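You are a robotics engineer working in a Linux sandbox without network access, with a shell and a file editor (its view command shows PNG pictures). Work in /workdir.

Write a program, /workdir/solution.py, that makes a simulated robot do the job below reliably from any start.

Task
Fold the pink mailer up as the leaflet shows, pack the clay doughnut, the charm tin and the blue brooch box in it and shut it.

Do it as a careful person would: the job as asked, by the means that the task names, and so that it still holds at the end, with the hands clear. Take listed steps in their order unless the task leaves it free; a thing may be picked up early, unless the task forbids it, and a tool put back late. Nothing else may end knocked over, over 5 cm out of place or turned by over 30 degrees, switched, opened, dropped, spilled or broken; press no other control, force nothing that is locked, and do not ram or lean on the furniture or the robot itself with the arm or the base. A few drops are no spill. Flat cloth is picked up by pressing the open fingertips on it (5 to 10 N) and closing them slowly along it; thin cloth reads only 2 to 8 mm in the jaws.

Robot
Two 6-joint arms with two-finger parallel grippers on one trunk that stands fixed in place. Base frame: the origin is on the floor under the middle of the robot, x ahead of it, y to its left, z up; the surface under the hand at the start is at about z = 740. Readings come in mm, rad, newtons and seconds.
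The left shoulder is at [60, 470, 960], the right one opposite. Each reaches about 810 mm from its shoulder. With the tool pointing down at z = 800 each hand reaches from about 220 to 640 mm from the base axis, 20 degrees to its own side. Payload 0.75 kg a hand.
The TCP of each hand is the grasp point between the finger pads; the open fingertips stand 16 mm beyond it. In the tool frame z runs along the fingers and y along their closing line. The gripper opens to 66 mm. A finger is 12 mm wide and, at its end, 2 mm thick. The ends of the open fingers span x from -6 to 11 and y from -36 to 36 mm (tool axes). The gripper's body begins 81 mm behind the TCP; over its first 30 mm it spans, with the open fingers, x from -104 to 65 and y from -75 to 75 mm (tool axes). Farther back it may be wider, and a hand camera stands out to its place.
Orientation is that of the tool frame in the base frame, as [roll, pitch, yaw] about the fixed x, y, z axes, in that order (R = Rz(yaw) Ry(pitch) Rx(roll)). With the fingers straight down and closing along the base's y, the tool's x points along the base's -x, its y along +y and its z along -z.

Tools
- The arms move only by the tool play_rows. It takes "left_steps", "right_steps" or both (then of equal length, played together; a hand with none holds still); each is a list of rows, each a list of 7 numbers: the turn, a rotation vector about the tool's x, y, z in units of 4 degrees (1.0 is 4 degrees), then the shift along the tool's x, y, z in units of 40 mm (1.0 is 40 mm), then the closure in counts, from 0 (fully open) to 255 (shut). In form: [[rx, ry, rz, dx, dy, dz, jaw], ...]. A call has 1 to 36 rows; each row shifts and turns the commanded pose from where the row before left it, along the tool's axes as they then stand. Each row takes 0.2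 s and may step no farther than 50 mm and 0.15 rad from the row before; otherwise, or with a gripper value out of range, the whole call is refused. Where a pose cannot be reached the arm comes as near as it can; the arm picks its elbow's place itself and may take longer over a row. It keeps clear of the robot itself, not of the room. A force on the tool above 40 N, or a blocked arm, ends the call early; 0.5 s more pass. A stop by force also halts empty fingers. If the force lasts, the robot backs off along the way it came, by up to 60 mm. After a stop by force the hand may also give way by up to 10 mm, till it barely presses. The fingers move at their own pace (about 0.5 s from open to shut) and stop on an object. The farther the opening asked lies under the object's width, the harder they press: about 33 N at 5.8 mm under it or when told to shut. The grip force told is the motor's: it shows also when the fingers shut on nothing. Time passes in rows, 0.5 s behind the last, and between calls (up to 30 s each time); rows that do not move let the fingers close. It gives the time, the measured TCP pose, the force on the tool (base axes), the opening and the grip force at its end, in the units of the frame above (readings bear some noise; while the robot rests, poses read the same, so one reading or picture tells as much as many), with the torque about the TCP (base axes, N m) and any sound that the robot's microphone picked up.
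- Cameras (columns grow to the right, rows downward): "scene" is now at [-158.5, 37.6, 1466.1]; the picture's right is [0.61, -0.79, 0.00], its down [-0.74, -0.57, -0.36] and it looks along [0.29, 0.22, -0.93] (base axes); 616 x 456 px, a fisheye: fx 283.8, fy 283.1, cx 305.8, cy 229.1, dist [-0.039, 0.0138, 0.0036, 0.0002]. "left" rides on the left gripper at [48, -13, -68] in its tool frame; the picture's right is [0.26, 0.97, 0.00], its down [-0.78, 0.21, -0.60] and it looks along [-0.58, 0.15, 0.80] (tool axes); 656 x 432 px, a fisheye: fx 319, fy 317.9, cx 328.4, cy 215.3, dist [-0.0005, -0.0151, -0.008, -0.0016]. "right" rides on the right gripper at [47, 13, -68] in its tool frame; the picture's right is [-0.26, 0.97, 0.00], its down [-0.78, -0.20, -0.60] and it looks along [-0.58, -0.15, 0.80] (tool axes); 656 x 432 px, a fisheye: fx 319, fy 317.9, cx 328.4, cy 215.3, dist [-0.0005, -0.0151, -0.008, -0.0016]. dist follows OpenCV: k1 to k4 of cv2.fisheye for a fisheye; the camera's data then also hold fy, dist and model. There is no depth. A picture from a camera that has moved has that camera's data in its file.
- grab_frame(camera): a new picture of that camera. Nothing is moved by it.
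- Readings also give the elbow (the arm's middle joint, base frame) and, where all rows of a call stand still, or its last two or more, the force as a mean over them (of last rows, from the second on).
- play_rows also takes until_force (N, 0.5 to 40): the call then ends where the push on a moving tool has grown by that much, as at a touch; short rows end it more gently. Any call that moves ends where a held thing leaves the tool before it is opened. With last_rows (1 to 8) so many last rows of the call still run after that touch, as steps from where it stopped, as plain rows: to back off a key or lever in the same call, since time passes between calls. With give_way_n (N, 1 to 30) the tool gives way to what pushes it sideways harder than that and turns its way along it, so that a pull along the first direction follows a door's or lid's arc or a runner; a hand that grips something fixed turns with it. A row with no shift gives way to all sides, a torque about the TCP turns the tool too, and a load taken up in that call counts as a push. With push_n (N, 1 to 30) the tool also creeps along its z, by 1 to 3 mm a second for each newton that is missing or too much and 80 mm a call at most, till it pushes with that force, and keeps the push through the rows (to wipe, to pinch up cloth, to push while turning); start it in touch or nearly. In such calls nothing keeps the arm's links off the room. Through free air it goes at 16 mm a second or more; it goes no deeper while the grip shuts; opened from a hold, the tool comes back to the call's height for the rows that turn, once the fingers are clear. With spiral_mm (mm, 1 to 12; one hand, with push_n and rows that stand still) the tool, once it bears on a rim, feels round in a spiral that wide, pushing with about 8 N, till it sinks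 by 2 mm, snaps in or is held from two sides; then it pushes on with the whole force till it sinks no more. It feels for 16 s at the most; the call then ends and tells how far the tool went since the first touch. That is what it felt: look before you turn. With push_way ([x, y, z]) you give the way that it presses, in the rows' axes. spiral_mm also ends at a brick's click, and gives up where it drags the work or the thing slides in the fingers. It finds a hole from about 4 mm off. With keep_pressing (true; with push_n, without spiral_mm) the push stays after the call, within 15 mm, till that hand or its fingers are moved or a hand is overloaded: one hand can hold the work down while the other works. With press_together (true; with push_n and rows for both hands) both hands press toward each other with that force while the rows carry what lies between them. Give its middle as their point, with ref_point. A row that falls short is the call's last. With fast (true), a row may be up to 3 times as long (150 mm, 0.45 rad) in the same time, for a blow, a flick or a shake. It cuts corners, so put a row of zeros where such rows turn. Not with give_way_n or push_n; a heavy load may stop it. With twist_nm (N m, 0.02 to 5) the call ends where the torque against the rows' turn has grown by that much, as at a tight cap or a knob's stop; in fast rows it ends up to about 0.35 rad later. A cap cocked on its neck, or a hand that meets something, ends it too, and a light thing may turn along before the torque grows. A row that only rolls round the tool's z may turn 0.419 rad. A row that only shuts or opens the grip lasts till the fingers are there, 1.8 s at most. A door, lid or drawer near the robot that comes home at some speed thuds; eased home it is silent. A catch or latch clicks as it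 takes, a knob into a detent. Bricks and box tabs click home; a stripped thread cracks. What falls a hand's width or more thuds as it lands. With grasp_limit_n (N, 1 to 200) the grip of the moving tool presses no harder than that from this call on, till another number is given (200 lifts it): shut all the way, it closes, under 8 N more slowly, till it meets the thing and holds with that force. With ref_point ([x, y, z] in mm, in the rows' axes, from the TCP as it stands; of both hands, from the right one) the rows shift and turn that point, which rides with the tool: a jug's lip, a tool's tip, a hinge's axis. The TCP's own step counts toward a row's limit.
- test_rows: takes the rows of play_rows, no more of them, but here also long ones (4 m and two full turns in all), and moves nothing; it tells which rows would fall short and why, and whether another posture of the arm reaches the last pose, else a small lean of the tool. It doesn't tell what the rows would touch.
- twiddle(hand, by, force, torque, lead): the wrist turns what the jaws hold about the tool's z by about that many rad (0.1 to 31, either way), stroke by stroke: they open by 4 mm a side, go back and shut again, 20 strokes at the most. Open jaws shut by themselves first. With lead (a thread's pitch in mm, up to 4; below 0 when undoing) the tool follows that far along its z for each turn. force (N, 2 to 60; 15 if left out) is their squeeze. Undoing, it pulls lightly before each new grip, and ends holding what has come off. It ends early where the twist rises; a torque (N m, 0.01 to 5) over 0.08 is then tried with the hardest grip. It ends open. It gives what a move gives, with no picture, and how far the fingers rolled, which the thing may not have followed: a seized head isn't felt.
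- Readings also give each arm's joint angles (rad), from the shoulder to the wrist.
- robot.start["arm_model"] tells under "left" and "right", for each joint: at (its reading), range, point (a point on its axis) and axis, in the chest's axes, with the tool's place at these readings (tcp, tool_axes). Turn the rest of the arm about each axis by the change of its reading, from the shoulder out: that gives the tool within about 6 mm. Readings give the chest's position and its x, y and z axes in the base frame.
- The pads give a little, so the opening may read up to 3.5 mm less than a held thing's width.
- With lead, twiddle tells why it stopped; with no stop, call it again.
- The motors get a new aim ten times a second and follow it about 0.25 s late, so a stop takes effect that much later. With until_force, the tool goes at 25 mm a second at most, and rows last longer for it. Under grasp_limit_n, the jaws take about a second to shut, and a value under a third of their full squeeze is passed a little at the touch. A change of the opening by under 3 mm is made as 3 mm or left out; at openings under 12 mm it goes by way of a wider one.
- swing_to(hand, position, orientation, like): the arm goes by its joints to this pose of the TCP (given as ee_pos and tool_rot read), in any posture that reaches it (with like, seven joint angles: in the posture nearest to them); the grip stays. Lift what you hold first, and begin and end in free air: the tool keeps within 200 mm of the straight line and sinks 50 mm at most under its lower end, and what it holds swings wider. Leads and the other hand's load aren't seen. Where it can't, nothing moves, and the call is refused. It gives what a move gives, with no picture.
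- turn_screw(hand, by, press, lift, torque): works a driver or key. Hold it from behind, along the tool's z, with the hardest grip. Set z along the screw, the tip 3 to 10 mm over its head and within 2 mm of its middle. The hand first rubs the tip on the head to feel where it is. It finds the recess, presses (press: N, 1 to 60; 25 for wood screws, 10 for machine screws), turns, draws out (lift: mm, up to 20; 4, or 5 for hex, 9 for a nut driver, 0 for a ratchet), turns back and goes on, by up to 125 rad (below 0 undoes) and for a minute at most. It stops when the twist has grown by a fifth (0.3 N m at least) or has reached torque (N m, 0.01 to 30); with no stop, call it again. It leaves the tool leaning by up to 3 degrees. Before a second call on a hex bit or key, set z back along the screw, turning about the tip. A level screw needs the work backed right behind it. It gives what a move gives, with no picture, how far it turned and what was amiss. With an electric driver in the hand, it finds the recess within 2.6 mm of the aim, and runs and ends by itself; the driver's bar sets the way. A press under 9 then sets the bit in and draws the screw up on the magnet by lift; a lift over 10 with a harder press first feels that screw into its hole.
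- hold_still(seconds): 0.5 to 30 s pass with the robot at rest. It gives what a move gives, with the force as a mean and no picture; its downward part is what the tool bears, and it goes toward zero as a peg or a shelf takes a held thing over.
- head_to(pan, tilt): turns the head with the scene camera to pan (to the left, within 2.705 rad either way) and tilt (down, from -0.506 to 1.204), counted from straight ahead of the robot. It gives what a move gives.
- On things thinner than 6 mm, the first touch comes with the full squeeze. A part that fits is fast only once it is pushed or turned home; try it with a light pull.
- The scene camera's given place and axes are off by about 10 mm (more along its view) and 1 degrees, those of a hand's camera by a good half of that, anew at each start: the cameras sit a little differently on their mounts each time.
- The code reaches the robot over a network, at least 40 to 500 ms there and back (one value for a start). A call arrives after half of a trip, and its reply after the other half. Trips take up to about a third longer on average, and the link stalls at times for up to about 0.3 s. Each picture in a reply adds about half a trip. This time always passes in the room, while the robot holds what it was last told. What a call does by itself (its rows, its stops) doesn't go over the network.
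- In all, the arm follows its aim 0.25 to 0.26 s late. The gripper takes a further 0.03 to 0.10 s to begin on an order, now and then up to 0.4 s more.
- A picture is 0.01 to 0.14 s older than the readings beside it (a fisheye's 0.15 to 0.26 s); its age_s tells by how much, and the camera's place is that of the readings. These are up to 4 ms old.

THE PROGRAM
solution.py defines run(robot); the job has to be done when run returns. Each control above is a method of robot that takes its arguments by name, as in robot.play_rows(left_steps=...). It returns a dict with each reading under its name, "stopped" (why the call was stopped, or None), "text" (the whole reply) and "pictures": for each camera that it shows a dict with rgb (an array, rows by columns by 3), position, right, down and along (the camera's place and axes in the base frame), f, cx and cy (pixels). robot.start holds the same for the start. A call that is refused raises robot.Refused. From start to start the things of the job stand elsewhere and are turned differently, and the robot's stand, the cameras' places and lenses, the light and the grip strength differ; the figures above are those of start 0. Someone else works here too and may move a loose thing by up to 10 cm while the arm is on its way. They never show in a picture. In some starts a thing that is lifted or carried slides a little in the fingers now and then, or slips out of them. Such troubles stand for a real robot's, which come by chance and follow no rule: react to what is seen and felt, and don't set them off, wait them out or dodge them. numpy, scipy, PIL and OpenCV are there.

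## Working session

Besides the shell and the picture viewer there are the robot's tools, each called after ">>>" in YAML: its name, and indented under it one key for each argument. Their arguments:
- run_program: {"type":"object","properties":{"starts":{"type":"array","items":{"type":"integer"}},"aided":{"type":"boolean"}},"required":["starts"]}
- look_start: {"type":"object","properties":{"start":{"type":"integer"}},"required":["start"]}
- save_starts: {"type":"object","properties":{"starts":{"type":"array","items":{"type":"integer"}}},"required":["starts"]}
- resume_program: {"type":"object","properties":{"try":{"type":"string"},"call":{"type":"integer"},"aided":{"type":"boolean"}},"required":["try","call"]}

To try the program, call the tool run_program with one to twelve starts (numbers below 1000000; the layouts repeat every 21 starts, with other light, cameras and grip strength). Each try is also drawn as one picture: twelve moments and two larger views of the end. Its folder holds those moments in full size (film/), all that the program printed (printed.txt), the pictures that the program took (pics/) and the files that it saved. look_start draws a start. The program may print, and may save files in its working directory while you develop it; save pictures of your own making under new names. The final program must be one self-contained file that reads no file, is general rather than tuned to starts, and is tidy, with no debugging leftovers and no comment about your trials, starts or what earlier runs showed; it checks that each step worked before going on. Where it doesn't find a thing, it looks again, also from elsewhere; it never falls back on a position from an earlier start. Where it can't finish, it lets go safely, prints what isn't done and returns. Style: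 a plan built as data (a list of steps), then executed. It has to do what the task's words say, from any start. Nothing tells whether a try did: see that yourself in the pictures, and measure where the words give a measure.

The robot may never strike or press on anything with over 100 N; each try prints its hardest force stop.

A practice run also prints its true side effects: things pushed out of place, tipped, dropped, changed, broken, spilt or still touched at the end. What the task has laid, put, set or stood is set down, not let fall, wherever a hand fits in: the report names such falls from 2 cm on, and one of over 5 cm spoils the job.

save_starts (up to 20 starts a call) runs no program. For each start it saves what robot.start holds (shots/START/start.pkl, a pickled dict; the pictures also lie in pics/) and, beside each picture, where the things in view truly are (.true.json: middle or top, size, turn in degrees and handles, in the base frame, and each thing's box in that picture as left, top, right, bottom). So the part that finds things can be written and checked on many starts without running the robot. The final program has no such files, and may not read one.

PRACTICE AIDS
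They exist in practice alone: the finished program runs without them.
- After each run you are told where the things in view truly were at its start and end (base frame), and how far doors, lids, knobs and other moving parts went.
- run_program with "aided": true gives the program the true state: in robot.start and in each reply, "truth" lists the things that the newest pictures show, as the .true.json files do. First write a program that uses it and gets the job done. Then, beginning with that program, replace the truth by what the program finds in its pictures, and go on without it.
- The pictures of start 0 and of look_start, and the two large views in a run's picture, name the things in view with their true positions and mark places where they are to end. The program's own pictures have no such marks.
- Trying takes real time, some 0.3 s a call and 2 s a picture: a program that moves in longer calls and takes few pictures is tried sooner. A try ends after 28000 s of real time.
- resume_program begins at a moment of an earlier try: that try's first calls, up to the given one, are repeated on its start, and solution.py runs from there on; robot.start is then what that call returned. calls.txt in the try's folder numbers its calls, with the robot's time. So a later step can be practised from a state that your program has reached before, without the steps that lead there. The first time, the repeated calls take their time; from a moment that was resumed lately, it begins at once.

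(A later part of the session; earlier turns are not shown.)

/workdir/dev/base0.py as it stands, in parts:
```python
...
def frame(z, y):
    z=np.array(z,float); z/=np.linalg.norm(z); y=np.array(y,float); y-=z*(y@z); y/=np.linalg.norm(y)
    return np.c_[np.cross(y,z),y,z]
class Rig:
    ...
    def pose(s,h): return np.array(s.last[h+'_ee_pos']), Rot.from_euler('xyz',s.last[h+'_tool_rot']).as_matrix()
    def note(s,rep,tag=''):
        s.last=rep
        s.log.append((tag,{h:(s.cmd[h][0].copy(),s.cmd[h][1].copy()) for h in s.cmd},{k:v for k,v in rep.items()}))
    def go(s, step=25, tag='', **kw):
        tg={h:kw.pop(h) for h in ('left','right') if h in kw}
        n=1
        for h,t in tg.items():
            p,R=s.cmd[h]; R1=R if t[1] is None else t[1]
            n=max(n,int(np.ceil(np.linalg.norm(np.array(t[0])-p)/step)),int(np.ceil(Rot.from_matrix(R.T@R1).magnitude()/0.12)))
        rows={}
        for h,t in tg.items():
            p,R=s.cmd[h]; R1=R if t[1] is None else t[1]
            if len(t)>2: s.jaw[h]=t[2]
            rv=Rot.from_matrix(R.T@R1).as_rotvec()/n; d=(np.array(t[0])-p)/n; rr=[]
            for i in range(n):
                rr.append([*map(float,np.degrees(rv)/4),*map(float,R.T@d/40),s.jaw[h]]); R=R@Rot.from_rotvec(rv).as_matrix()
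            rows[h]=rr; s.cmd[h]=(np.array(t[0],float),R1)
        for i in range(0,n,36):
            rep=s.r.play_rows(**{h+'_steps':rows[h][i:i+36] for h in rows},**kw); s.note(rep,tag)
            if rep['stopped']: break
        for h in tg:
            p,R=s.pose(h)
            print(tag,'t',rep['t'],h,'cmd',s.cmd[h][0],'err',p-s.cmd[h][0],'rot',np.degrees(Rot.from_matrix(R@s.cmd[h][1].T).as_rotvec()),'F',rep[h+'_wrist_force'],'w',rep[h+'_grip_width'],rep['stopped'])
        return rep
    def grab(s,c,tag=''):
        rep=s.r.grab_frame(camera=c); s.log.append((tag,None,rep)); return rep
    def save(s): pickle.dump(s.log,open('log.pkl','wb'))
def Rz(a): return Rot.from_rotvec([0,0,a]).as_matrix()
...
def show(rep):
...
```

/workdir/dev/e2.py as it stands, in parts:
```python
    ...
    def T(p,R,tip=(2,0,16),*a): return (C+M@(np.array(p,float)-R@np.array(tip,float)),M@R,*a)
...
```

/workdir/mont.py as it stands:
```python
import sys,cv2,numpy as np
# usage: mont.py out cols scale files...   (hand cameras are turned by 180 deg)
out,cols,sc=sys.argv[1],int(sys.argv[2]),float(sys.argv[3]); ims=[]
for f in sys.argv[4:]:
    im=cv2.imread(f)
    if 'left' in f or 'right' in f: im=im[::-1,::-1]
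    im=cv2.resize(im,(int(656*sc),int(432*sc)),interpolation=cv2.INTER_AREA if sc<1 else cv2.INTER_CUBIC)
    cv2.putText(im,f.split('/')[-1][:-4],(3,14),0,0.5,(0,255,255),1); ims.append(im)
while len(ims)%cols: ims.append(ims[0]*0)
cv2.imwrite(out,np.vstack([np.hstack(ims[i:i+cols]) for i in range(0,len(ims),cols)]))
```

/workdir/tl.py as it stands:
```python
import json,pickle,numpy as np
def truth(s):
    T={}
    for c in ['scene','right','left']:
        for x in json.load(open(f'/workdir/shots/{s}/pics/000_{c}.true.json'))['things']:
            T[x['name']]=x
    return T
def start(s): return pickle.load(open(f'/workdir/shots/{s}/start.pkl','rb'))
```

```bash
cd /workdir; head -28 runs/004_start13/printed.txt | cut -c1-200; P=runs/004_start13/pics; F=($(ls $P/*right.png)); python3 mont.py pics/a.png 2 1 $(ls $P/*left.png|tail -1) ${F[1]} ${F[2]} ${F[5]}
```

```text
 t 5.3 left cmd [343.6 131.5 795.2] err [-1.7 -0.1  3.3] rot [-0.1  0.   0.1] F [-3.7, 2.6, 1.8] w 0.0 None
z20 t 6.9 left cmd [343.6 131.5 775.2] err [-1.7 -0.9  3. ] rot [-0.2  0.2 -0.2] F [-2.6, 2.0, 2.5] w 0.0 None
      M[334, 77, 741] a-10 t0 16
z10 t 8.0 left cmd [343.6 131.5 765.2] err [-1.6 -1.2  3.1] rot [-0.2  0.2 -0.1] F [-3.3, 3.2, 2.7] w 0.0 None
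      M[334, 77, 741] a-10 t0 16
z5 t 8.8 left cmd [343.6 131.5 760.2] err [-1.5 -1.5  2.2] rot [-0.2  0.2  0. ] F [-2.5, 2.8, 3.5] w 0.0 None
      M[334, 77, 741] a-10 t0 16
z0 t 9.6 left cmd [343.6 131.5 755.2] err [-0.6 -2.5  5.9] rot [-0.5  0.   0.1] F [-3.2, 5.2, 8.4] w 0.0 None
      M[335, 76, 741] a-10 t0 16
z-5 t 10.4 left cmd [343.6 131.5 750.2] err [ 0.5 -4.3 10.4] rot [-1.  -0.   0.2] F [-5.2, 8.1, 14.9] w 0.0 None
      M[336, 74, 741] a-10 t0 16
z-10 t 11.3 left cmd [343.6 131.5 745.2] err [ 1.6 -5.6 15.3] rot [-1.4 -0.2  0.2] F [-7.3, 9.8, 25.6] w 0.0 None
      M[337, 73, 741] a-10 t0 16
z-15 t 12.1 left cmd [343.6 131.5 740.2] err [ 3.2 -7.8 20.2] rot [-2.  -0.6  0.4] F [-9.8, 12.0, 31.0] w 0.0 None
      M[339, 71, 741] a-9 t0 16
 t 14.3 right cmd [ 296.6 -146.6  926.6] err [-0.2  1.1  2.6] rot [-0.3 -0.6  0.6] F [2.8, 2.0, 0.1] w 66.0 None
 t 16.0 right cmd [ 296.6 -146.6  806.6] err [0.8 1.9 2.5] rot [-0.1 -0.3 -0. ] F [-2.2, -2.0, 3.5] w 66.0 None
z20 t 17.2 right cmd [ 296.6 -146.6  796.6] err [-0.3  1.6  4. ] rot [-0.  -0.2 -0.1] F [-2.4, -1.1, 4.1] w 66.0 None
z10 t 18.2 right cmd [ 296.6 -146.6  786.6] err [-0.7  1.3  2.7] rot [-0.1 -0.1 -0.1] F [-2.6, -2.3, 4.2] w 66.0 None
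z5 t 19.0 right cmd [ 296.6 -146.6  781.6] err [-0.5  2.1  3.6] rot [-0.1 -0.1 -0. ] F [-1.7, -1.8, 2.9] w 66.0 None
z0 t 19.9 right cmd [ 296.6 -146.6  776.6] err [-0.2  1.8  3.7] rot [-0.1 -0.1 -0.1] F [-1.5, -3.1, 3.3] w 66.0 None
z-5 t 20.7 right cmd [ 296.6 -146.6  771.6] err [-0.8  1.6  4.7] rot [-0.  -0.1 -0. ] F [-3.3, -4.2, 6.7] w 66.0 None
z-10 t 21.5 right cmd [ 296.6 -146.6  766.6] err [0.2 1.7 9. ] rot [ 0.6  0.2 -0.4] F [-9.2, -15.1, 22.4] w 64.6 None
y-215 t 23.8 right cmd [ 300.1 -126.9  768.6] err [ 6.9 -5.2  7.1] rot [ 0.6  0.2 -1.7] F [-6.5, -16.6, 19.5] w 64.9 None
      M[340, 69, 741] a-9 t0 16
y-205 t 25.4 right cmd [ 301.8 -117.   768.6] err [ 8.5 -5.7  7.4] rot [ 0.5 -0.1 -1.7] F [-3.1, -9.0, 9.6] w 65.3 None
      M[340, 69, 741] a-9 t0 16
y-195 t 27.0 right cmd [ 303.6 -107.2  768.6] err [  9.8 -11.    6.7] rot [ 0.3  0.5 -2.4] F [-12.1, -27.2, 26.5] w 64.9 None
```

View /workdir/pics/a.png

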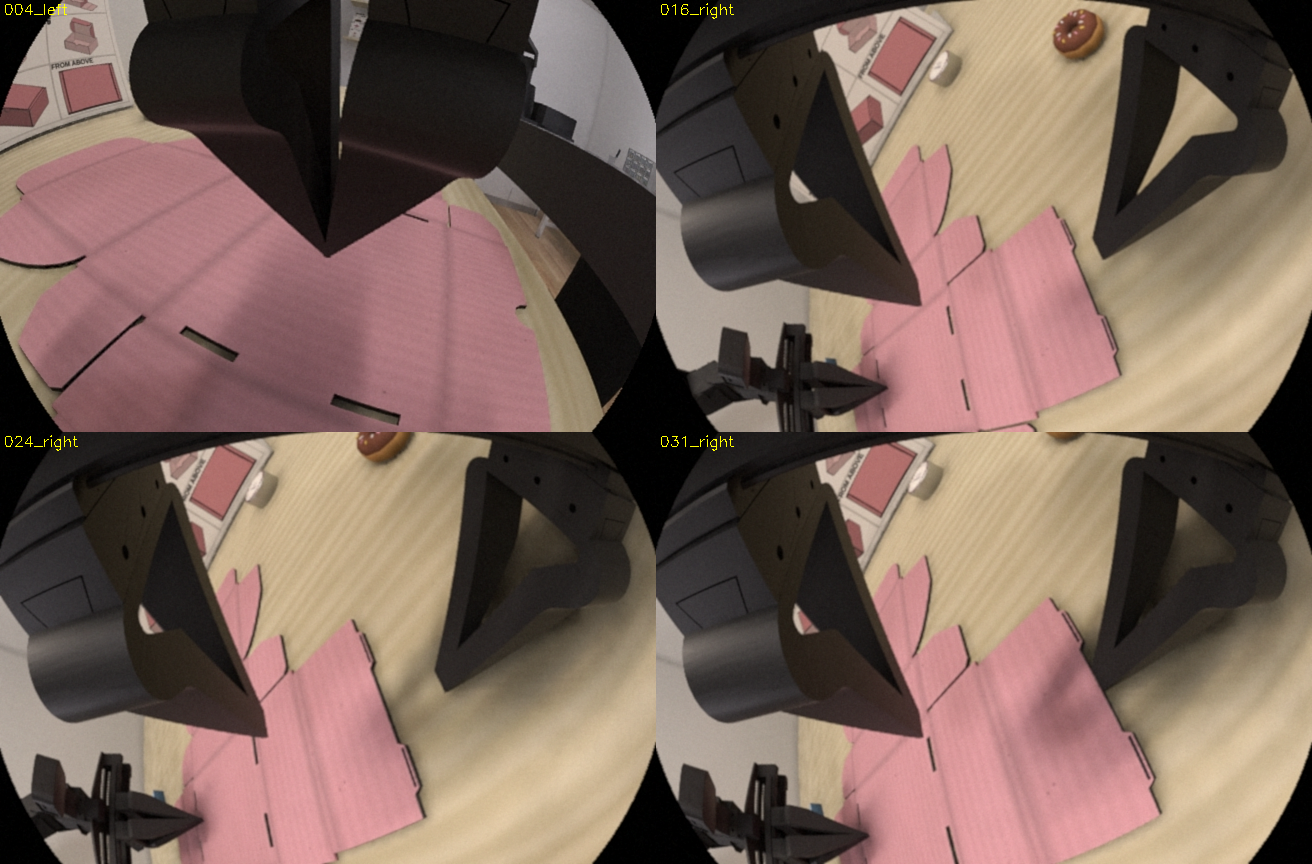

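```bash
cd /workdir; sed -n 28,36p runs/004_start13/calls.txt; python3 - <<'E'
import re
s=open('dev/base0.py').read()
s=s.replace("            if rep['stopped']: break\n","            if rep['stopped']:\n                s.cmd={h:s.pose(h) for h in s.cmd}; break\n")
open('dev/base0.py','w').write(s)
import pickle,numpy as np
L=pickle.load(open('runs/004_start13/log.pkl','rb'))
for tag,c,r in L:
    if c: print(tag,r['left_ee_pos'],r['left_wrist_force'],r['right_ee_pos'])
E
cat > dev/e3.py <<'E'
def run(robot):
    g=Rig(robot); g.jaw['left']=255
    M=Rz(np.radians(-11))
    def rel(h,d): return (g.cmd[h][0]+M@np.array(d,float),None)
    g.go(left=rel('left',[0,1,-8]),step=3); show(g.grab('right'))
    for i in range(8):
        show(g.go(right=rel('right',[0,3,3]),step=1.5))
    show(g.grab('right'))
    for d in ([0,4,10],[0,8,12],[0,15,15],[0,20,15],[0,25,10],[0,-25,-10],[0,-20,-15],[0,-15,-15],[0,-30,0]):
        g.go(right=rel('right',d),step=3); show(g.grab('right'))
    g.save()
E
cat dev/base0.py dev/e3.py > solution.py
```

```text
28 28.1 s play_rows
29 28.2 s grab_frame
30 29.8 s play_rows
31 29.9 s grab_frame
32 31.4 s play_rows
33 31.5 s grab_frame
34 32.8 s play_rows
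35 32.9 s grab_frame
36 34.4 s play_rows
 [341.9, 131.4, 798.5] [-3.7, 2.6, 1.8] [339.0, -98.3, 1036.5]
z20 [341.9, 130.6, 778.2] [-2.6, 2.0, 2.5] [339.0, -98.1, 1036.6]
z10 [342.0, 130.3, 768.3] [-3.3, 3.2, 2.7] [339.0, -98.0, 1036.6]
z5 [342.1, 130.0, 762.4] [-2.5, 2.8, 3.5] [339.0, -98.1, 1036.6]
z0 [343.0, 129.0, 761.1] [-3.2, 5.2, 8.4] [339.0, -98.1, 1036.5]
z-5 [344.1, 127.2, 760.6] [-5.2, 8.1, 14.9] [339.0, -98.1, 1036.5]
z-10 [345.2, 125.9, 760.5] [-7.3, 9.8, 25.6] [339.0, -98.1, 1036.4]
z-15 [346.8, 123.7, 760.4] [-9.8, 12.0, 31.0] [339.0, -98.1, 1036.4]
 [347.1, 123.3, 760.4] [-9.8, 12.7, 29.7] [296.4, -145.5, 929.2]
 [347.0, 123.2, 760.6] [-9.5, 11.2, 30.9] [297.4, -144.7, 809.1]
z20 [347.1, 123.1, 760.6] [-9.9, 11.4, 30.5] [296.3, -145.0, 800.6]
z10 [347.2, 123.0, 760.6] [-9.3, 11.5, 30.1] [295.9, -145.3, 789.3]
z5 [347.2, 123.0, 760.6] [-10.1, 11.7, 30.4] [296.1, -144.5, 785.2]
z0 [347.3, 122.9, 760.6] [-9.2, 10.8, 30.9] [296.4, -144.8, 780.3]
z-5 [347.3, 122.8, 760.6] [-9.0, 10.5, 28.7] [295.8, -145.0, 776.3]
z-10 [347.5, 122.9, 760.4] [-8.0, 10.4, 28.6] [296.8, -144.9, 775.6]
y-215 [347.5, 122.9, 760.3] [-9.6, 10.9, 32.5] [307.0, -132.1, 775.7]
y-205 [347.5, 122.8, 760.4] [-9.7, 11.5, 33.1] [310.3, -122.7, 776.0]
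y-195 [348.3, 123.1, 760.3] [-6.9, 10.7, 28.9] [313.4, -118.2, 775.3]
y-185 [349.3, 123.3, 760.9] [-1.9, 2.5, 4.0] [315.6, -118.0, 775.9]
y-175 [350.6, 124.5, 761.1] [0.7, 2.0, 2.6] [316.7, -113.0, 776.2]
y-165 [350.3, 124.1, 761.1] [-0.8, 1.4, 1.1] [319.4, -99.9, 779.0]
y-165z5 [350.2, 124.0, 761.1] [0.1, 0.4, 1.8] [318.5, -100.1, 782.2]
y-160z20 [350.2, 124.0, 761.1] [-0.4, 1.0, 1.9] [317.0, -96.4, 795.5]
y-145z50 [350.1, 124.1, 761.1] [0.5, 0.6, 1.4] [319.7, -84.0, 823.4]
y-120z75 [350.1, 124.1, 761.1] [0.2, 0.3, 1.9] [324.8, -59.5, 847.4]
y-90z85 [350.1, 124.1, 761.1] [-1.0, 0.9, 0.6] [333.8, -29.3, 869.1]
y-120z75 [350.1, 124.0, 761.1] [0.9, 1.3, 1.4] [327.4, -56.1, 851.4]
y-150z50 [350.1, 124.0, 761.1] [0.6, 1.6, 1.9] [322.4, -81.8, 837.6]
y-175z20 [350.1, 124.0, 761.1] [0.5, 0.5, 1.3] [317.6, -107.0, 807.3]
```

>>> resume_program:
  try: "runs/004_start13"
  call: 32
  aided: true

```text
start 13: the program ran to its end; ended at 65 s after 29 calls; force stops 1, the hardest at 40 N; side effects: mailer is still touched; picture: runs/005_start13/film.png
truly, at the start (base frame, mm): pink mailer middle [334.0, 77.0, 741.0], turned -100.0 degrees; clay doughnut middle [431.0, -231.0, 749.0], turned 68.0 degrees; pink mailer inside top [338.0, 76.0, 743.0], turned -100.0 degrees; charm tin middle [610.0, -134.0, 750.0], turned -156.0 degrees; blue brooch box middle [458.0, 366.0, 750.0], turned 113.0 degrees; pink mailer left outer wall middle [354.0, 190.0, 741.0], turned to -0.0 degrees (shut 90.0, open 0.0); pink mailer left front ear middle [272.0, 198.0, 741.0], turned to -0.0 degrees (shut 90.0, open 0.0); pink mailer right inner wall middle [305.0, -95.0, 741.0], turned to 0.0 degrees (shut 90.0, open 0.0); pink mailer right wall top middle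 [310.0, -66.0, 741.0], turned to 0.0 degrees (shut 90.0, open 0.0); pink mailer left wall top middle [359.0, 219.0, 741.0], turned to 0.0 degrees (shut 90.0, open 0.0); pink mailer right outer wall middle [315.0, -37.0, 741.0], turned to -0.0 degrees (shut 90.0, open 0.0); pink mailer right back ear middle [396.0, -45.0, 741.0], turned to 0.0 degrees (shut 90.0, open 0.0); pink mailer front wall middle [253.0, 91.0, 741.0], turned to 0.0 degrees (shut 90.0, open 0.0); pink mailer left inner wall middle [364.0, 248.0, 741.0], turned to 0.0 degrees (shut 90.0, open 0.0); pink mailer left back ear middle [433.0, 171.0, 741.0], turned to 0.0 degrees (shut 90.0, open 0.0); pink mailer back wall middle [416.0, 63.0, 741.0], turned to -0.0 degrees (shut 90.0, open 0.0)
truly, at the end (base frame, mm): pink mailer middle [347.0, 86.0, 741.0], turned -101.0 degrees; clay doughnut middle [431.0, -231.0, 749.0], turned 68.0 degrees; pink mailer inside top [351.0, 85.0, 743.0], turned -101.0 degrees; charm tin middle [610.0, -134.0, 750.0], turned -156.0 degrees; blue brooch box middle [458.0, 366.0, 750.0], turned 113.0 degrees; pink mailer right inner wall middle [314.0, -85.0, 741.0], turned to 0.0 degrees (shut 90.0, open 0.0); pink mailer left outer wall middle [369.0, 199.0, 742.0], turned to 0.0 degrees (shut 90.0, open 0.0); pink mailer right wall top middle [320.0, -57.0, 742.0], turned to -0.0 degrees (shut 90.0, open 0.0); pink mailer back wall middle [429.0, 70.0, 741.0], turned to 0.0 degrees (shut 90.0, open 0.0); pink mailer front wall middle [266.0, 101.0, 742.0], turned to 0.0 degrees (shut 90.0, open 0.0); pink mailer right outer wall middle [326.0, -27.0, 742.0], turned to 0.0 degrees (shut 90.0, open 0.0); pink mailer left wall top middle [375.0, 228.0, 742.0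], turned to -0.0 degrees (shut 90.0, open 0.0); pink mailer left back ear middle [448.0, 178.0, 742.0], turned to 0.0 degrees (shut 90.0, open 0.0); pink mailer left front ear middle [288.0, 209.0, 742.0], turned to 0.0 degrees (shut 90.0, open 0.0); pink mailer right back ear middle [407.0, -38.0, 742.0], turned to 0.0 degrees (shut 90.0, open 0.0); pink mailer left inner wall middle [380.0, 257.0, 742.0], turned to -0.0 degrees (shut 90.0, open 0.0)
truly, parts that move: pink mailer left outer wall turns from 90 (shut) to 0 (open) degrees: -0 at the start, -0 to 0.1 on the way, 0 at the end; pink mailer left front ear turns from 90 (shut) to 0 (open) degrees: -0 at the start, -0 to -0 on the way, 0 at the end; pink mailer right inner wall turns from 90 (shut) to 0 (open) degrees: 0 at the start, 0 to 0.2 on the way, 0 at the end; pink mailer right wall top turns from 90 (shut) to 0 (open) degrees: 0 at the start, 0 to 0.2 on the way, -0 at the end; pink mailer left wall top turns from 90 (shut) to 0 (open) degrees: 0 at the start, 0 to 0 on the way, -0 at the end; pink mailer right outer wall turns from 90 (shut) to 0 (open) degrees: -0 at the start, -0 to 0.1 on the way, 0 at the end; pink mailer right back ear turns from 90 (shut) to 0 (open) degrees: 0 at the start, 0 to 0 on the way, 0 at the end; pink mailer front wall turns from 90 (shut) to 0 (open) degrees: 0 at the start, 0 to 0 on the way, 0 at the end
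1.9] err [-0.2 -1.5 -3.3] rot [-0.2  0.3 -0.2] F [-2.9, -4.5, 3.8] w 65.3 None
      M[347, 87, 741] a-11 t0 16
 t 35.2 right cmd [320.3 -94.1 784.9] err [ 0.2 -2.7 -6.3] rot [-0.4  0.6 -0.4] F [-1.8, -3.8, 1.5] w 65.6 None
      M[347, 87, 741] a-11 t0 16
 t 36.5 right cmd [320.9 -91.2 787.9] err [-0.5 -4.2 -9. ] rot [-1.   0.7 -0.3] F [0.2, -2.1, -2.1] w 66.0 None
      M[347, 87, 741] a-11 t0 16
 t 37.7 right cmd [321.5 -88.2 790.9] err [ -4.2  -2.9 -11.9] rot [-1.1  0.9  0.1] F [-0.6, -1.3, -2.9] w 66.0 None
      M[347, 86, 741] a-11 t0 16
 t 39.0 right cmd [322.1 -85.3 793.9] err [ -3.8  -2.6 -13.3] rot [-1.2  1.1  0.1] F [-1.3, -0.2, -5.9] w 66.0 None
      M[347, 86, 741] a-11 t0 16
 t 40.2 right cmd [322.6 -82.3 796.9] err [ -4.5  -2.  -13.4] rot [-1.2  1.   0.1] F [-0.4, -1.4, -4.9] w 66.0 None
      M[347, 86, 741] a-11 t0 16
 t 41.4 right cmd [323.2 -79.4 799.9] err [ -4.4  -3.  -13.3] rot [-1.3  1.1  0.1] F [-0.8, -0.5, -5.5] w 66.0 None
      M[347, 86, 741] a-11 t0 16
 t 42.6 right cmd [323.8 -76.4 802.9] err [ -3.9  -3.5 -13.8] rot [-1.3  1.1  0.1] F [-0.4, -1.0, -5.3] w 66.0 None
      M[347, 86, 741] a-11 t0 16
      M[347, 86, 741] a-11 t0 16
 t 44.2 right cmd [324.5 -72.5 812.9] err [ -3.9  -4.  -14. ] rot [-1.2  1.1  0. ] F [0.4, -1.3, -5.3] w 66.0 None
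      M[347, 86, 741] a-11 t0 16
 t 46.1 right cmd [326.1 -64.7 824.9] err [ -3.6  -3.  -14. ] rot [-1.3  1.1  0.1] F [0.2, -0.1, -5.2] w 66.0 None
      M[347, 86, 741] a-11 t0 16
 t 48.5 right cmd [328.9 -49.9 839.9] err [ -3.7  -3.8 -16.9] rot [-1.4  1.2  0. ] F [-0.8, -0.8, -5.5] w 66.0 None
      M[347, 86, 741] a-11 t0 16
 t 51.1 right cmd [332.7 -30.3 854.9] err [ -3.3  -2.6 -15.4] rot [-1.3  1.   0.1] F [-0.3, -1.6, -4.1] w 66.0 None
      M[347, 86, 741] a-11 t0 16
 t 53.7 right cmd [337.5  -5.8 864.9] err [-2.5 -0.6 -4.1] rot [-0.4  0.2  0.1] F [-3.0, -4.9, 1.6] w 66.0 None
      M[347, 86, 741] a-11 t0 16
 t 56.4 right cmd [332.7 -30.3 854.9] err [ -2.3   0.8 -13. ] rot [-1.2  0.4  0.2] F [4.2, 4.7, -3.4] w 66.0 None
      M[347, 86, 741] a-11 t0 16
 t 59.0 right cmd [328.9 -49.9 839.9] err [-1.2  0.3 -9.9] rot [-0.9  0.3  0.2] F [3.2, 4.3, -2.9] w 66.0 None
      M[347, 86, 741] a-11 t0 16
 t 61.4 right cmd [326.1 -64.7 824.9] err [-0.5  4.4  0.1] rot [-0.1 -0.4  0.3] F [0.8, 1.7, 3.1] w 66.0 None
      M[347, 86, 741] a-11 t0 16
 t 64.4 right cmd [320.3 -94.1 824.9] err [ -0.6   0.9 -10.3] rot [-1.   0.6  0.1] F [4.6, 3.4, -5.9] w 66.0 None
      M[347, 86, 741] a-11 t0 16
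```

```bash
cd /workdir
cat > dev/kin0.py <<'E'
def rotm(a,t):
    K=np.array([[0,-a[2],a[1]],[a[2],0,-a[0]],[-a[1],a[0],0]]); return np.eye(3)+np.sin(t)*K+(1-np.cos(t))*K@K
class Kin:
    J=[0,1,3,4,5,6]
    def __init__(s,start,h):
        m=start['arm_model'][h]; J=s.J; c=np.array([0,0,960.])
        at=np.array(m['at'])[J]; s.lim=np.array(m['range'])[J]
        s.P=np.array(m['point'])[J]+c; A=np.array(m['axis'])[J]; s.A=A/np.linalg.norm(A,axis=1)[:,None]
        s.p=np.array(m['tcp'])+c; u,_,v=np.linalg.svd(np.array(m['tool_axes']).T); s.R=u@v
        s.p,s.R,s.P,s.A=s.chain(-at)
    def chain(s,q):
        R=np.eye(3); t=np.zeros(3); P=[];A=[]
        for p,a,x in zip(s.P,s.A,q):
            P.append(R@p+t); A.append(R@a); r=rotm(a,x); t=t+R@(p-r@p); R=R@r
        return R@s.p+t,R@s.R,np.array(P),np.array(A)
    def fk(s,q): return s.chain(q)[:2]
    def ik(s,p,R,q):
        q=np.array(q,float)
        for _ in range(60):
            p0,R0,P,A=s.chain(q); e=np.r_[p-p0,200*Rot.from_matrix(R@R0.T).as_rotvec()]
            if np.abs(e).max()<1e-3: break
            Jm=np.vstack([np.cross(A,p0-P).T,200*A.T]); d=np.linalg.solve(Jm.T@Jm+4*np.eye(6),Jm.T@e)
            q=np.clip(q+d*min(1,0.4/np.abs(d).max()),s.lim[:,0],s.lim[:,1])
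        return q,np.linalg.norm(e)
E
cat dev/base0.py dev/kin0.py > dev/lib0.py; python3 -c "
import sys; sys.path.insert(0,'dev')
from lib0 import *
from tl import *
np.set_printoptions(precision=3)
for s in (2,13):
  for h in ('left','right'):
    k=Kin(start(s),h); print(h,k.P.round(1).tolist(),k.A.round(3).tolist(),k.p,k.R.round(3).tolist())
np.set_printoptions(precision=1)
L=pickle.load(open('runs/003_start2/log.pkl','rb')); k=Kin(start(2),'left')
for tag,c,r in L:
    if c:
        q=np.array(r['left_joint angles'])[k.J]; p,R=k.fk(q)
        qm,_=k.ik(r['left_ee_pos'],Rot.from_euler('xyz',r['left_tool_rot']).as_matrix(),q)
        qc,_=k.ik(*c['left'],q); print(p-r['left_ee_pos'],(qm-q)*1000,(q-qc)*1000,qc.round(2).tolist())
"
```

```text
left [[60.0, 470.0, 911.9], [60.0, 470.0, 960.0], [119.6, 470.0, 1260.0], [119.6, 470.0, 1459.9], [119.7, 470.0, 1560.0], [119.6, 470.1, 1664.7]] [[0.0, 0.0, -1.0], [0.0, 1.0, 0.0], [0.0, 1.0, 0.0], [-0.0, -0.0, -1.0], [0.0, 1.0, -0.0], [-0.0, -0.0, -1.0]] [ 119.603  470.068 1759.688] [[1.0, 0.001, -0.001], [-0.001, 1.0, 0.0], [0.001, -0.0, 1.0]]
right [[60.0, -470.0, 912.0], [60.0, -470.0, 960.0], [119.5, -470.0, 1260.0], [119.4, -470.0, 1460.0], [119.5, -470.0, 1560.1], [119.5, -470.0, 1664.8]] [[0.0, 0.0, 1.0], [-0.0, 1.0, 0.0], [-0.0, 1.0, -0.0], [0.0, -0.0, 1.0], [-0.0, 1.0, 0.0], [-0.0, -0.0, 1.0]] [ 119.451 -469.968 1759.746] [[1.0, -0.001, -0.001], [0.001, 1.0, -0.0], [0.001, 0.0, 1.0]]
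left [[60.0, 470.0, 911.9], [60.0, 470.0, 960.0], [119.5, 470.0, 1260.0], [119.6, 470.0, 1460.0], [119.6, 469.9, 1560.0], [119.6, 470.0, 1664.7]] [[0.0, 0.0, -1.0], [-0.0, 1.0, 0.0], [-0.0, 1.0, 0.0], [0.0, 0.0, -1.0], [0.0, 1.0, 0.0], [0.0, 0.0, -1.0]] [ 119.518  470.025 1759.759] [[1.0, 0.001, -0.001], [-0.001, 1.0, -0.0], [0.001, 0.0, 1.0]]
right [[60.0, -470.0, 912.0], [60.0, -470.0, 960.0], [119.5, -470.0, 1260.0], [119.6, -470.0, 1460.0], [119.5, -469.9, 1560.1], [119.5, -470.0, 1664.9]] [[0.0, 0.0, 1.0], [-0.0, 1.0, 0.0], [-0.0, 1.0, 0.0], [-0.0, 0.0, 1.0], [0.0, 1.0, 0.0], [0.0, -0.0, 1.0]] [ 119.454 -469.93  1759.883] [[1.0, -0.001, -0.001], [0.001, 1.0, -0.0], [0.001, 0.0, 1.0]]
[ 0.1 -0.2  0.4] [-0.4  0.5  0.2  1.4  0.1  0.9] [ 1.7 -2.1  3.5  0.3 16.5 -3.5] [0.73, 0.53, 1.43, -0.48, 0.82, 0.99]
[ 0.3  0.1 -0.2] [ 0.1 -0.9  0.7  1.2  0.4 -1.3] [-1.  23.3  4.6 -6.4 -1.3  7.3] [0.47, 0.5, 1.38, -0.33, 0.8, 0.65]
[0.  0.2 0.2] [-0.2  3.  -5.9  2.   2.6 -3.1] [  0.4 -91.3 177.2 -12.7 -80.4  28.9] [0.68, 1.17, 0.14, -0.33, 1.42, 0.66]
[-0.2 -0.1  0.1] [-0.6  0.1  0.2  1.4 -1.1 -1.4] [-0.1 22.5 -6.1 -7.1  4.9  9.6] [0.58, 0.76, 0.92, -0.33, 1.03, 0.69]
[0.2 0.4 0.3] [ 0.2  0.9 -0.6  1.7 -0.2 -0.1] [ -4.3  25.2  -5.2 -17.1  -4.4  -1.7] [0.78, 0.65, 0.99, 0.21, 1.71, 0.78]
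[0.1 0.3 0.6] [ 0.4  1.5 -0.6  0.4 -0.2  0.1] [ -4.3  23.2  -3.2 -15.1  -4.4  -1.7] [0.78, 0.65, 0.99, 0.21, 1.71, 0.78]
[ 0.   0.5 -0.3] [ 0.5  0.4 -1.8  0.5  0.2  0.3] [ -4.3  23.2  -1.2 -15.1  -4.4  -1.7] [0.78, 0.65, 0.99, 0.21, 1.71, 0.78]
[-0.2 -0.1 -0.1] [-1.1 -0.6  0.3  1.2 -0.6 -0.7] [-3.2 16.8 -9.6 -5.9  9.7 -1.9] [0.79, 0.22, 2.12, 0.0, 0.8, 0.78]
[-0.1 -0.   0.2] [-0.7  1.4 -2.   1.5  1.5 -1.1] [  1.3 -14.6  23.7  -7.5  -8.3   9.2] [0.63, 0.81, 1.07, 0.0, 1.26, 0.63]
[-0.2 -0.1  0.3] [-0.9  1.4 -1.4  1.1  1.4 -0.8] [-1.4 24.3 -6.1 -9.6 -3.4  4.4] [0.83, 0.58, 1.26, 0.0, 1.3, 0.83]
[-0.2 -0.3 -0.1] [-0.2  1.3 -2.6 -1.4  3.8  0.7] [-1.8 23.3 -5.1 -9.5  3.6  5.5] [0.83, 0.58, 1.26, -0.0, 1.3, -0.74]
[-0.5  0.1 -0. ] [-0.5  1.3 -2.4 -0.5  0.8 -0.1] [-1.8 21.3 -3.1 -8.5  2.6  1.5] [0.83, 0.58, 1.26, -0.0, 1.3, -0.74]
```

```bash
cd /workdir; cat > dev/kin1.py <<'E'
SIDE={'left':1.0,'right':-1.0}
UPPER=np.hypot(59.55,300.); BEND=np.arctan2(59.55,300.)
def Ry(a): c,s=np.cos(a),np.sin(a); return np.array([[c,0,s],[0,1,0],[-s,0,c]])
def Rz(a): c,s=np.cos(a),np.sin(a); return np.array([[c,-s,0],[s,c,0],[0,0,1.]])
def Rx(a): c,s=np.cos(a),np.sin(a); return np.array([[1.,0,0],[0,c,-s],[0,s,c]])
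def chain(h,q):
    s=np.array([60,470*SIDE[h],960.]); R0=Rz(q[0]); R1=R0@Ry(q[1]); e=s+R1@[59.55,0,300]; R2=R1@Ry(q[2]); w=e+R2[:,2]*300
    R3=R2@Rz(q[3]); R4=R3@Ry(q[4]); R5=R4@Rz(q[5])
    return w+R5[:,2]*199.8,R5,np.array([s,s,e,w,w,w]),np.array([R0[:,2],R0[:,1],R0[:,1],R2[:,2],R3[:,1],R5[:,2]])
def fk(h,q): return chain(h,q)[:2]
def ik(h,p,R):
    w=np.array(p)-R[:,2]*199.8-[60,470*SIDE[h],960.]; r=np.hypot(w[0],w[1]); d=min(np.hypot(r,w[2]),UPPER+300-1e-3)
    q0=np.arctan2(w[1],w[0]); q1=np.arctan2(r,w[2])-np.arccos((UPPER**2+d*d-300**2)/(2*UPPER*d))-BEND
    q2=np.arccos((d*d-UPPER**2-300**2)/(2*UPPER*300))+BEND
    W=(Rz(q0)@Ry(q1+q2)).T@R
    return np.array([q0,q1,q2,np.arctan2(W[1,2],W[0,2]),np.arccos(np.clip(W[2,2],-1,1)),np.arctan2(W[2,1],-W[2,0])])
E
cat dev/base0.py dev/kin1.py > dev/lib0.py
cat > dev/e4.py <<'E'
def run(robot):
    g=Rig(robot); rng=np.random.default_rng(int(robot.start['left_ee_pos'][0]*10))
    m=[t for t in robot.start['truth'] if t['name']=='pink mailer'][0]; C=np.array(m['centre'])
    robot.head_to(pan=0.0,tilt=0.95)
    park={h:([330,330*SIDE[h],960],Rz(-0.5*SIDE[h])@frame([0,0,-1],[0,1,0])) for h in SIDE}
    g.go(**park); g.grab('scene')
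    body=np.array([[x,y,z] for x,y,z in [(-104,25,-110),(-104,-25,-110),(65,15,-75),(65,-15,-75),(20,75,-81),(20,-75,-81),(-20,75,-81),(-20,-75,-81),(0,36,16),(0,-36,16),(0,0,-200)]])
    for h in SIDE:
        n=0
        while n<16:
            tip=np.array([rng.uniform(230,480),rng.uniform(-100,220)*SIDE[h]+C[1]*.5,rng.uniform(775,880)])
            t=np.radians(rng.uniform(0,50)); az=rng.uniform(-np.pi,np.pi)
            R=frame([np.sin(t)*np.cos(az),np.sin(t)*np.sin(az),-np.cos(t)],[0,1,0])@Rz(rng.uniform(-np.pi,np.pi)); p=tip-16*R[:,2]
            q=ik(h,p,R); q0=ik(h,*g.cmd[h]); B=p+body@R.T
            if q[2]<0.65 or abs(q[3])>1.2 or not 0.35<q[4]<1.9 or abs(q[5])>2.6 or abs(q[5]-q0[5])>1.8 or B[:,2].min()<775 or B[:,0].min()<200 or B[:,0].max()>590: continue
            cam=p+R@[48,0,-68]; a=R@[-0.35,0,0.93]
            if a[2]>-0.5: continue
            hit=cam+a*(740-cam[2])/a[2]
            if np.linalg.norm(hit[:2]-C[:2]-[30,0])>110: continue
            n+=1
            g.go(**{h:(g.cmd[h][0]+[0,0,30],None)},tag='up')
            d=rng.normal(size=3)*8+[0,0,20]
            g.go(**{h:(p+d,R,int(rng.choice([0,0,128,255,255])))},tag='big')
            g.go(**{h:(p,R)},step=6,tag='mid')
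            for k in range(4):
                d=rng.normal(size=3)*rng.choice([1.5,4,8])
                g.go(**{h:(p+d,R)},step=rng.choice([2,5]),tag='small')
            g.note(robot.hold_still(seconds=0.5),'still')
            g.grab(h,'cal')
        g.go(**{h:(g.cmd[h][0]+[0,0,60],None)},tag='up')
        g.note(robot.swing_to(hand=h,position=park[h][0],orientation=list(Rot.from_matrix(park[h][1]).as_euler('xyz')),like=robot.start[h+'_joint angles']),'swing'); g.cmd[h]=(np.array(park[h][0],float),park[h][1])
        g.go(**{h:(*park[h],0)},tag='after')
    g.save(); print('\n'*3000)
E
cat dev/lib0.py dev/e4.py > solution.py
```

```text
(no output)
```

>>> run_program:
  starts: [11,12,13]
  aided: true

```text
start 11: the program ran to its end; ended at 424 s after 297 calls; force stops 0; side effects: none; picture: runs/006_start11/film.png
truly, at the start (base frame, mm): pink mailer middle [360.0, 47.0, 741.0], turned -60.0 degrees; clay doughnut middle [622.0, -142.0, 749.0], turned -169.0 degrees; pink mailer inside top [363.0, 49.0, 743.0], turned -60.0 degrees; charm tin middle [554.0, -90.0, 750.0], turned -13.0 degrees; blue brooch box middle [555.0, 323.0, 750.0], turned 102.0 degrees; pink mailer right front ear middle [344.0, -89.0, 741.0], turned to -0.0 degrees (shut 90.0, open 0.0); pink mailer right outer wall middle [417.0, -53.0, 741.0], turned to -0.0 degrees (shut 90.0, open 0.0); pink mailer right wall top middle [432.0, -78.0, 741.0], turned to 0.0 degrees (shut 90.0, open 0.0); pink mailer right inner wall middle [447.0, -104.0, 741.0], turned to 0.0 degrees (shut 90.0, open 0.0); pink mailer left back ear middle [375.0, 183.0, 741.0], turned to 0.0 degrees (shut 90.0, open 0.0); pink mailer front wall middle [288.0, 5.0, 741.0],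 turned to 0.0 degrees (shut 90.0, open 0.0); pink mailer left wall top middle [287.0, 172.0, 741.0], turned to 0.0 degrees (shut 90.0, open 0.0); pink mailer left lid wing middle [454.0, 213.0, 741.0], turned to 0.0 degrees (shut 90.0, open 0.0); pink mailer left outer wall middle [302.0, 146.0, 741.0], turned to -0.0 degrees (shut 90.0, open 0.0); pink mailer left inner wall middle [272.0, 197.0, 741.0], turned to 0.0 degrees (shut 90.0, open 0.0); pink mailer back wall middle [431.0, 89.0, 741.0], turned to -0.0 degrees (shut 90.0, open 0.0)
truly, at the end (base frame, mm): pink mailer middle [360.0, 47.0, 741.0], turned -60.0 degrees; clay doughnut middle [622.0, -142.0, 749.0], turned -169.0 degrees; pink mailer inside top [363.0, 49.0, 743.0], turned -60.0 degrees; charm tin middle [554.0, -90.0, 750.0], turned -13.0 degrees; blue brooch box middle [555.0, 323.0, 750.0], turned 102.0 degrees; pink mailer left inner wall middle [272.0, 197.0, 741.0], turned to 0.0 degrees (shut 90.0, open 0.0); pink mailer left back ear middle [375.0, 183.0, 741.0], turned to 0.0 degrees (shut 90.0, open 0.0); pink mailer left wall top middle [287.0, 172.0, 741.0], turned to 0.0 degrees (shut 90.0, open 0.0); pink mailer left lid wing middle [454.0, 213.0, 741.0], turned to 0.0 degrees (shut 90.0, open 0.0); pink mailer left outer wall middle [302.0, 146.0, 741.0], turned to -0.0 degrees (shut 90.0, open 0.0); pink mailer right front ear middle [344.0, -89.0, 741.0], turned to -0.0 degrees (shut 90.0, open 0.0); pink mailer right inner wall middle [447.0, -104.0, 741.0], turned to 0.0 degrees (shut 90.0, open 0.0); pink mailer left front ear middle [234.0, 100.0, 741.0], turned to -0.0 degrees (shut 90.0, open 0.0); pink mailer back wall middle [431.0, 89.0, 741.0], turned to -0.0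 degrees (shut 90.0, open 0.0); pink mailer lid middle [502.0, 130.0, 741.0], turned to -0.0 degrees (shut 90.0, open 0.0); pink mailer right wall top middle [432.0, -78.0, 741.0], turned to 0.0 degrees (shut 90.0, open 0.0)
truly, parts that move: pink mailer right front ear turns from 90 (shut) to 0 (open) degrees: -0 at the start, -0 to -0 on the way, -0 at the end; pink mailer right outer wall turns from 90 (shut) to 0 (open) degrees: -0 at the start, -0 to -0 on the way, -0 at the end; pink mailer right wall top turns from 90 (shut) to 0 (open) degrees: 0 at the start, 0 to 0 on the way, 0 at the end; pink mailer right inner wall turns from 90 (shut) to 0 (open) degrees: 0 at the start, 0 to 0 on the way, 0 at the end; pink mailer left back ear turns from 90 (shut) to 0 (open) degrees: 0 at the start, 0 to 0 on the way, 0 at the end; pink mailer front wall turns from 90 (shut) to 0 (open) degrees: 0 at the start, 0 to 0 on the way, 0 at the end; pink mailer left wall top turns from 90 (shut) to 0 (open) degrees: 0 at the start, 0 to 0 on the way, 0 at the end; pink mailer left lid wing turns from 90 (shut) to 0 (open) degrees: 0 at the start, 0 to 0 on the way, 0 at the end

start 12: the program ran to its end; ended at 419 s after 297 calls; force stops 0; side effects: none; picture: runs/006_start12/film.png
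truly, at the start (base frame, mm): pink mailer middle [315.0, 82.0, 741.0], turned -79.0 degrees; clay doughnut middle [456.0, -167.0, 749.0], turned -136.0 degrees; pink mailer inside top [319.0, 83.0, 743.0], turned -79.0 degrees; charm tin middle [487.0, -93.0, 750.0], turned 54.0 degrees; blue brooch box middle [521.0, 411.0, 750.0], turned 59.0 degrees; pink mailer left back ear middle [374.0, 206.0, 741.0], turned to 0.0 degrees (shut 90.0, open 0.0); pink mailer right front ear middle [256.0, -41.0, 741.0], turned to -0.0 degrees (shut 90.0, open 0.0); pink mailer left outer wall middle [292.0, 195.0, 741.0], turned to -0.0 degrees (shut 90.0, open 0.0); pink mailer left wall top middle [287.0, 224.0, 741.0], turned to 0.0 degrees (shut 90.0, open 0.0); pink mailer right outer wall middle [337.0, -30.0, 741.0], turned to -0.0 degrees (shut 90.0, open 0.0); pink mailer right wall top middle [343.0, -60.0, 741.0], turned to 0.0 degrees (shut 90.0, open 0.0); pink mailer left inner wall middle [281.0, 253.0, 741.0], turned to 0.0 degrees (shut 90.0, open 0.0); pink mailer right inner wall middle [349.0, -89.0, 741.0], turned to 0.0 degrees (shut 90.0, open 0.0); pink mailer left lid wing middle [459.0, 209.0, 741.0], turned to 0.0 degrees (shut 90.0, open 0.0); pink mailer front wall middle [234.0, 66.0, 741.0], turned to 0.0 degrees (shut 90.0, open 0.0); pink mailer back wall middle [396.0, 99.0, 741.0], turned to -0.0 degrees (shut 90.0, open 0.0)
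truly, at the end (base frame, mm): pink mailer middle [315.0, 82.0, 741.0], turned -79.0 degrees; clay doughnut middle [456.0, -167.0, 749.0], turned -136.0 degrees; pink mailer inside top [319.0, 83.0, 743.0], turned -79.0 degrees; charm tin middle [487.0, -93.0, 750.0], turned 54.0 degrees; blue brooch box middle [521.0, 411.0, 750.0], turned 59.0 degrees; pink mailer left inner wall middle [281.0, 253.0, 741.0], turned to 0.0 degrees (shut 90.0, open 0.0); pink mailer left wall top middle [287.0, 224.0, 741.0], turned to 0.0 degrees (shut 90.0, open 0.0); pink mailer left back ear middle [374.0, 206.0, 741.0], turned to 0.0 degrees (shut 90.0, open 0.0); pink mailer left outer wall middle [292.0, 195.0, 741.0], turned to -0.0 degrees (shut 90.0, open 0.0); pink mailer left lid wing middle [459.0, 209.0, 741.0], turned to 0.0 degrees (shut 90.0, open 0.0); pink mailer left front ear middle [213.0, 174.0, 741.0], turned to -0.0 degrees (shut 90.0, open 0.0); pink mailer right inner wall middle [349.0, -89.0, 741.0], turned to 0.0 degrees (shut 90.0, open 0.0); pink mailer back wall middle [396.0, 99.0, 741.0], turned to -0.0 degrees (shut 90.0, open 0.0); pink mailer lid middle [476.0, 114.0, 741.0], turned to -0.0 degrees (shut 90.0, open 0.0); pink mailer right wall top middle [343.0, -60.0, 741.0], turned to 0.0 degrees (shut 90.0, open 0.0); pink mailer front wall middle [234.0, 66.0, 741.0], turned to 0.0 degrees (shut 90.0, open 0.0)
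truly, parts that move: pink mailer left back ear turns from 90 (shut) to 0 (open) degrees: 0 at the start, 0 to 0 on the way, 0 at the end; pink mailer right front ear turns from 90 (shut) to 0 (open) degrees: -0 at the start, -0 to -0 on the way, -0 at the end; pink mailer left outer wall turns from 90 (shut) to 0 (open) degrees: -0 at the start, -0 to -0 on the way, -0 at the end; pink mailer left wall top turns from 90 (shut) to 0 (open) degrees: 0 at the start, 0 to 0 on the way, 0 at the end; pink mailer right outer wall turns from 90 (shut) to 0 (open) degrees: -0 at the start, -0 to -0 on the way, -0 at the end; pink mailer right wall top turns from 90 (shut) to 0 (open) degrees: 0 at the start, 0 to 0 on the way, 0 at the end; pink mailer left inner wall turns from 90 (shut) to 0 (open) degrees: 0 at the start, 0 to 0 on the way, 0 at the end; pink mailer right inner wall turns from 90 (shut) to 0 (open) degrees: 0 at the start, 0 to 0 on the way, 0 at the end

start 13: the program ran to its end; ended at 416 s after 297 calls; force stops 0; side effects: none; picture: runs/006_start13/film.png
truly, at the start (base frame, mm): pink mailer middle [334.0, 77.0, 741.0], turned -100.0 degrees; clay doughnut middle [431.0, -231.0, 749.0], turned 68.0 degrees; pink mailer inside top [338.0, 76.0, 743.0], turned -100.0 degrees; charm tin middle [610.0, -134.0, 750.0], turned -156.0 degrees; blue brooch box middle [458.0, 366.0, 750.0], turned 113.0 degrees; pink mailer left outer wall middle [354.0, 190.0, 741.0], turned to -0.0 degrees (shut 90.0, open 0.0); pink mailer left front ear middle [272.0, 198.0, 741.0], turned to -0.0 degrees (shut 90.0, open 0.0); pink mailer right inner wall middle [305.0, -95.0, 741.0], turned to 0.0 degrees (shut 90.0, open 0.0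); pink mailer right wall top middle [310.0, -66.0, 741.0], turned to 0.0 degrees (shut 90.0, open 0.0); pink mailer left wall top middle [359.0, 219.0, 741.0], turned to 0.0 degrees (shut 90.0, open 0.0); pink mailer right outer wall middle [315.0, -37.0, 741.0], turned to -0.0 degrees (shut 90.0, open 0.0); pink mailer right back ear middle [396.0, -45.0, 741.0], turned to 0.0 degrees (shut 90.0, open 0.0); pink mailer front wall middle [253.0, 91.0, 741.0], turned to 0.0 degrees (shut 90.0, open 0.0); pink mailer left inner wall middle [364.0, 248.0, 741.0], turned to 0.0 degrees (shut 90.0, open 0.0); pink mailer left back ear middle [433.0, 171.0, 741.0], turned to 0.0 degrees (shut 90.0, open 0.0); pink mailer back wall middle [416.0, 63.0, 741.0], turned to -0.0 degrees (shut 90.0, open 0.0)
truly, at the end (base frame, mm): pink mailer middle [334.0, 77.0, 741.0], turned -100.0 degrees; clay doughnut middle [431.0, -231.0, 749.0], turned 68.0 degrees; pink mailer inside top [338.0, 76.0, 743.0], turned -100.0 degrees; charm tin middle [610.0, -134.0, 750.0], turned -156.0 degrees; blue brooch box middle [458.0, 366.0, 750.0], turned 113.0 degrees; pink mailer left inner wall middle [364.0, 248.0, 741.0], turned to 0.0 degrees (shut 90.0, open 0.0); pink mailer left wall top middle [359.0, 219.0, 741.0], turned to 0.0 degrees (shut 90.0, open 0.0); pink mailer left outer wall middle [354.0, 190.0, 741.0], turned to -0.0 degrees (shut 90.0, open 0.0); pink mailer left front ear middle [272.0, 198.0, 741.0], turned to -0.0 degrees (shut 90.0, open 0.0); pink mailer left back ear middle [433.0, 171.0, 741.0], turned to 0.0 degrees (shut 90.0, open 0.0); pink mailer right inner wall middle [305.0, -95.0, 741.0], turned to 0.0 degrees (shut 90.0, open 0.0); pink mailer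 front wall middle [253.0, 91.0, 741.0], turned to 0.0 degrees (shut 90.0, open 0.0); pink mailer right wall top middle [310.0, -66.0, 741.0], turned to 0.0 degrees (shut 90.0, open 0.0); pink mailer left lid wing middle [514.0, 144.0, 741.0], turned to 0.0 degrees (shut 90.0, open 0.0); pink mailer back wall middle [416.0, 63.0, 741.0], turned to -0.0 degrees (shut 90.0, open 0.0); pink mailer right back ear middle [396.0, -45.0, 741.0], turned to 0.0 degrees (shut 90.0, open 0.0)
truly, parts that move: pink mailer left outer wall turns from 90 (shut) to 0 (open) degrees: -0 at the start, -0 to -0 on the way, -0 at the end; pink mailer left front ear turns from 90 (shut) to 0 (open) degrees: -0 at the start, -0 to -0 on the way, -0 at the end; pink mailer right inner wall turns from 90 (shut) to 0 (open) degrees: 0 at the start, 0 to 0 on the way, 0 at the end; pink mailer right wall top turns from 90 (shut) to 0 (open) degrees: 0 at the start, 0 to 0 on the way, 0 at the end; pink mailer left wall top turns from 90 (shut) to 0 (open) degrees: 0 at the start, 0 to 0 on the way, 0 at the end; pink mailer right outer wall turns from 90 (shut) to 0 (open) degrees: -0 at the start, -0 to -0 on the way, -0 at the end; pink mailer right back ear turns from 90 (shut) to 0 (open) degrees: 0 at the start, 0 to 0 on the way, 0 at the end; pink mailer front wall turns from 90 (shut) to 0 (open) degrees: 0 at the start, 0 to 0 on the way, 0 at the end
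```

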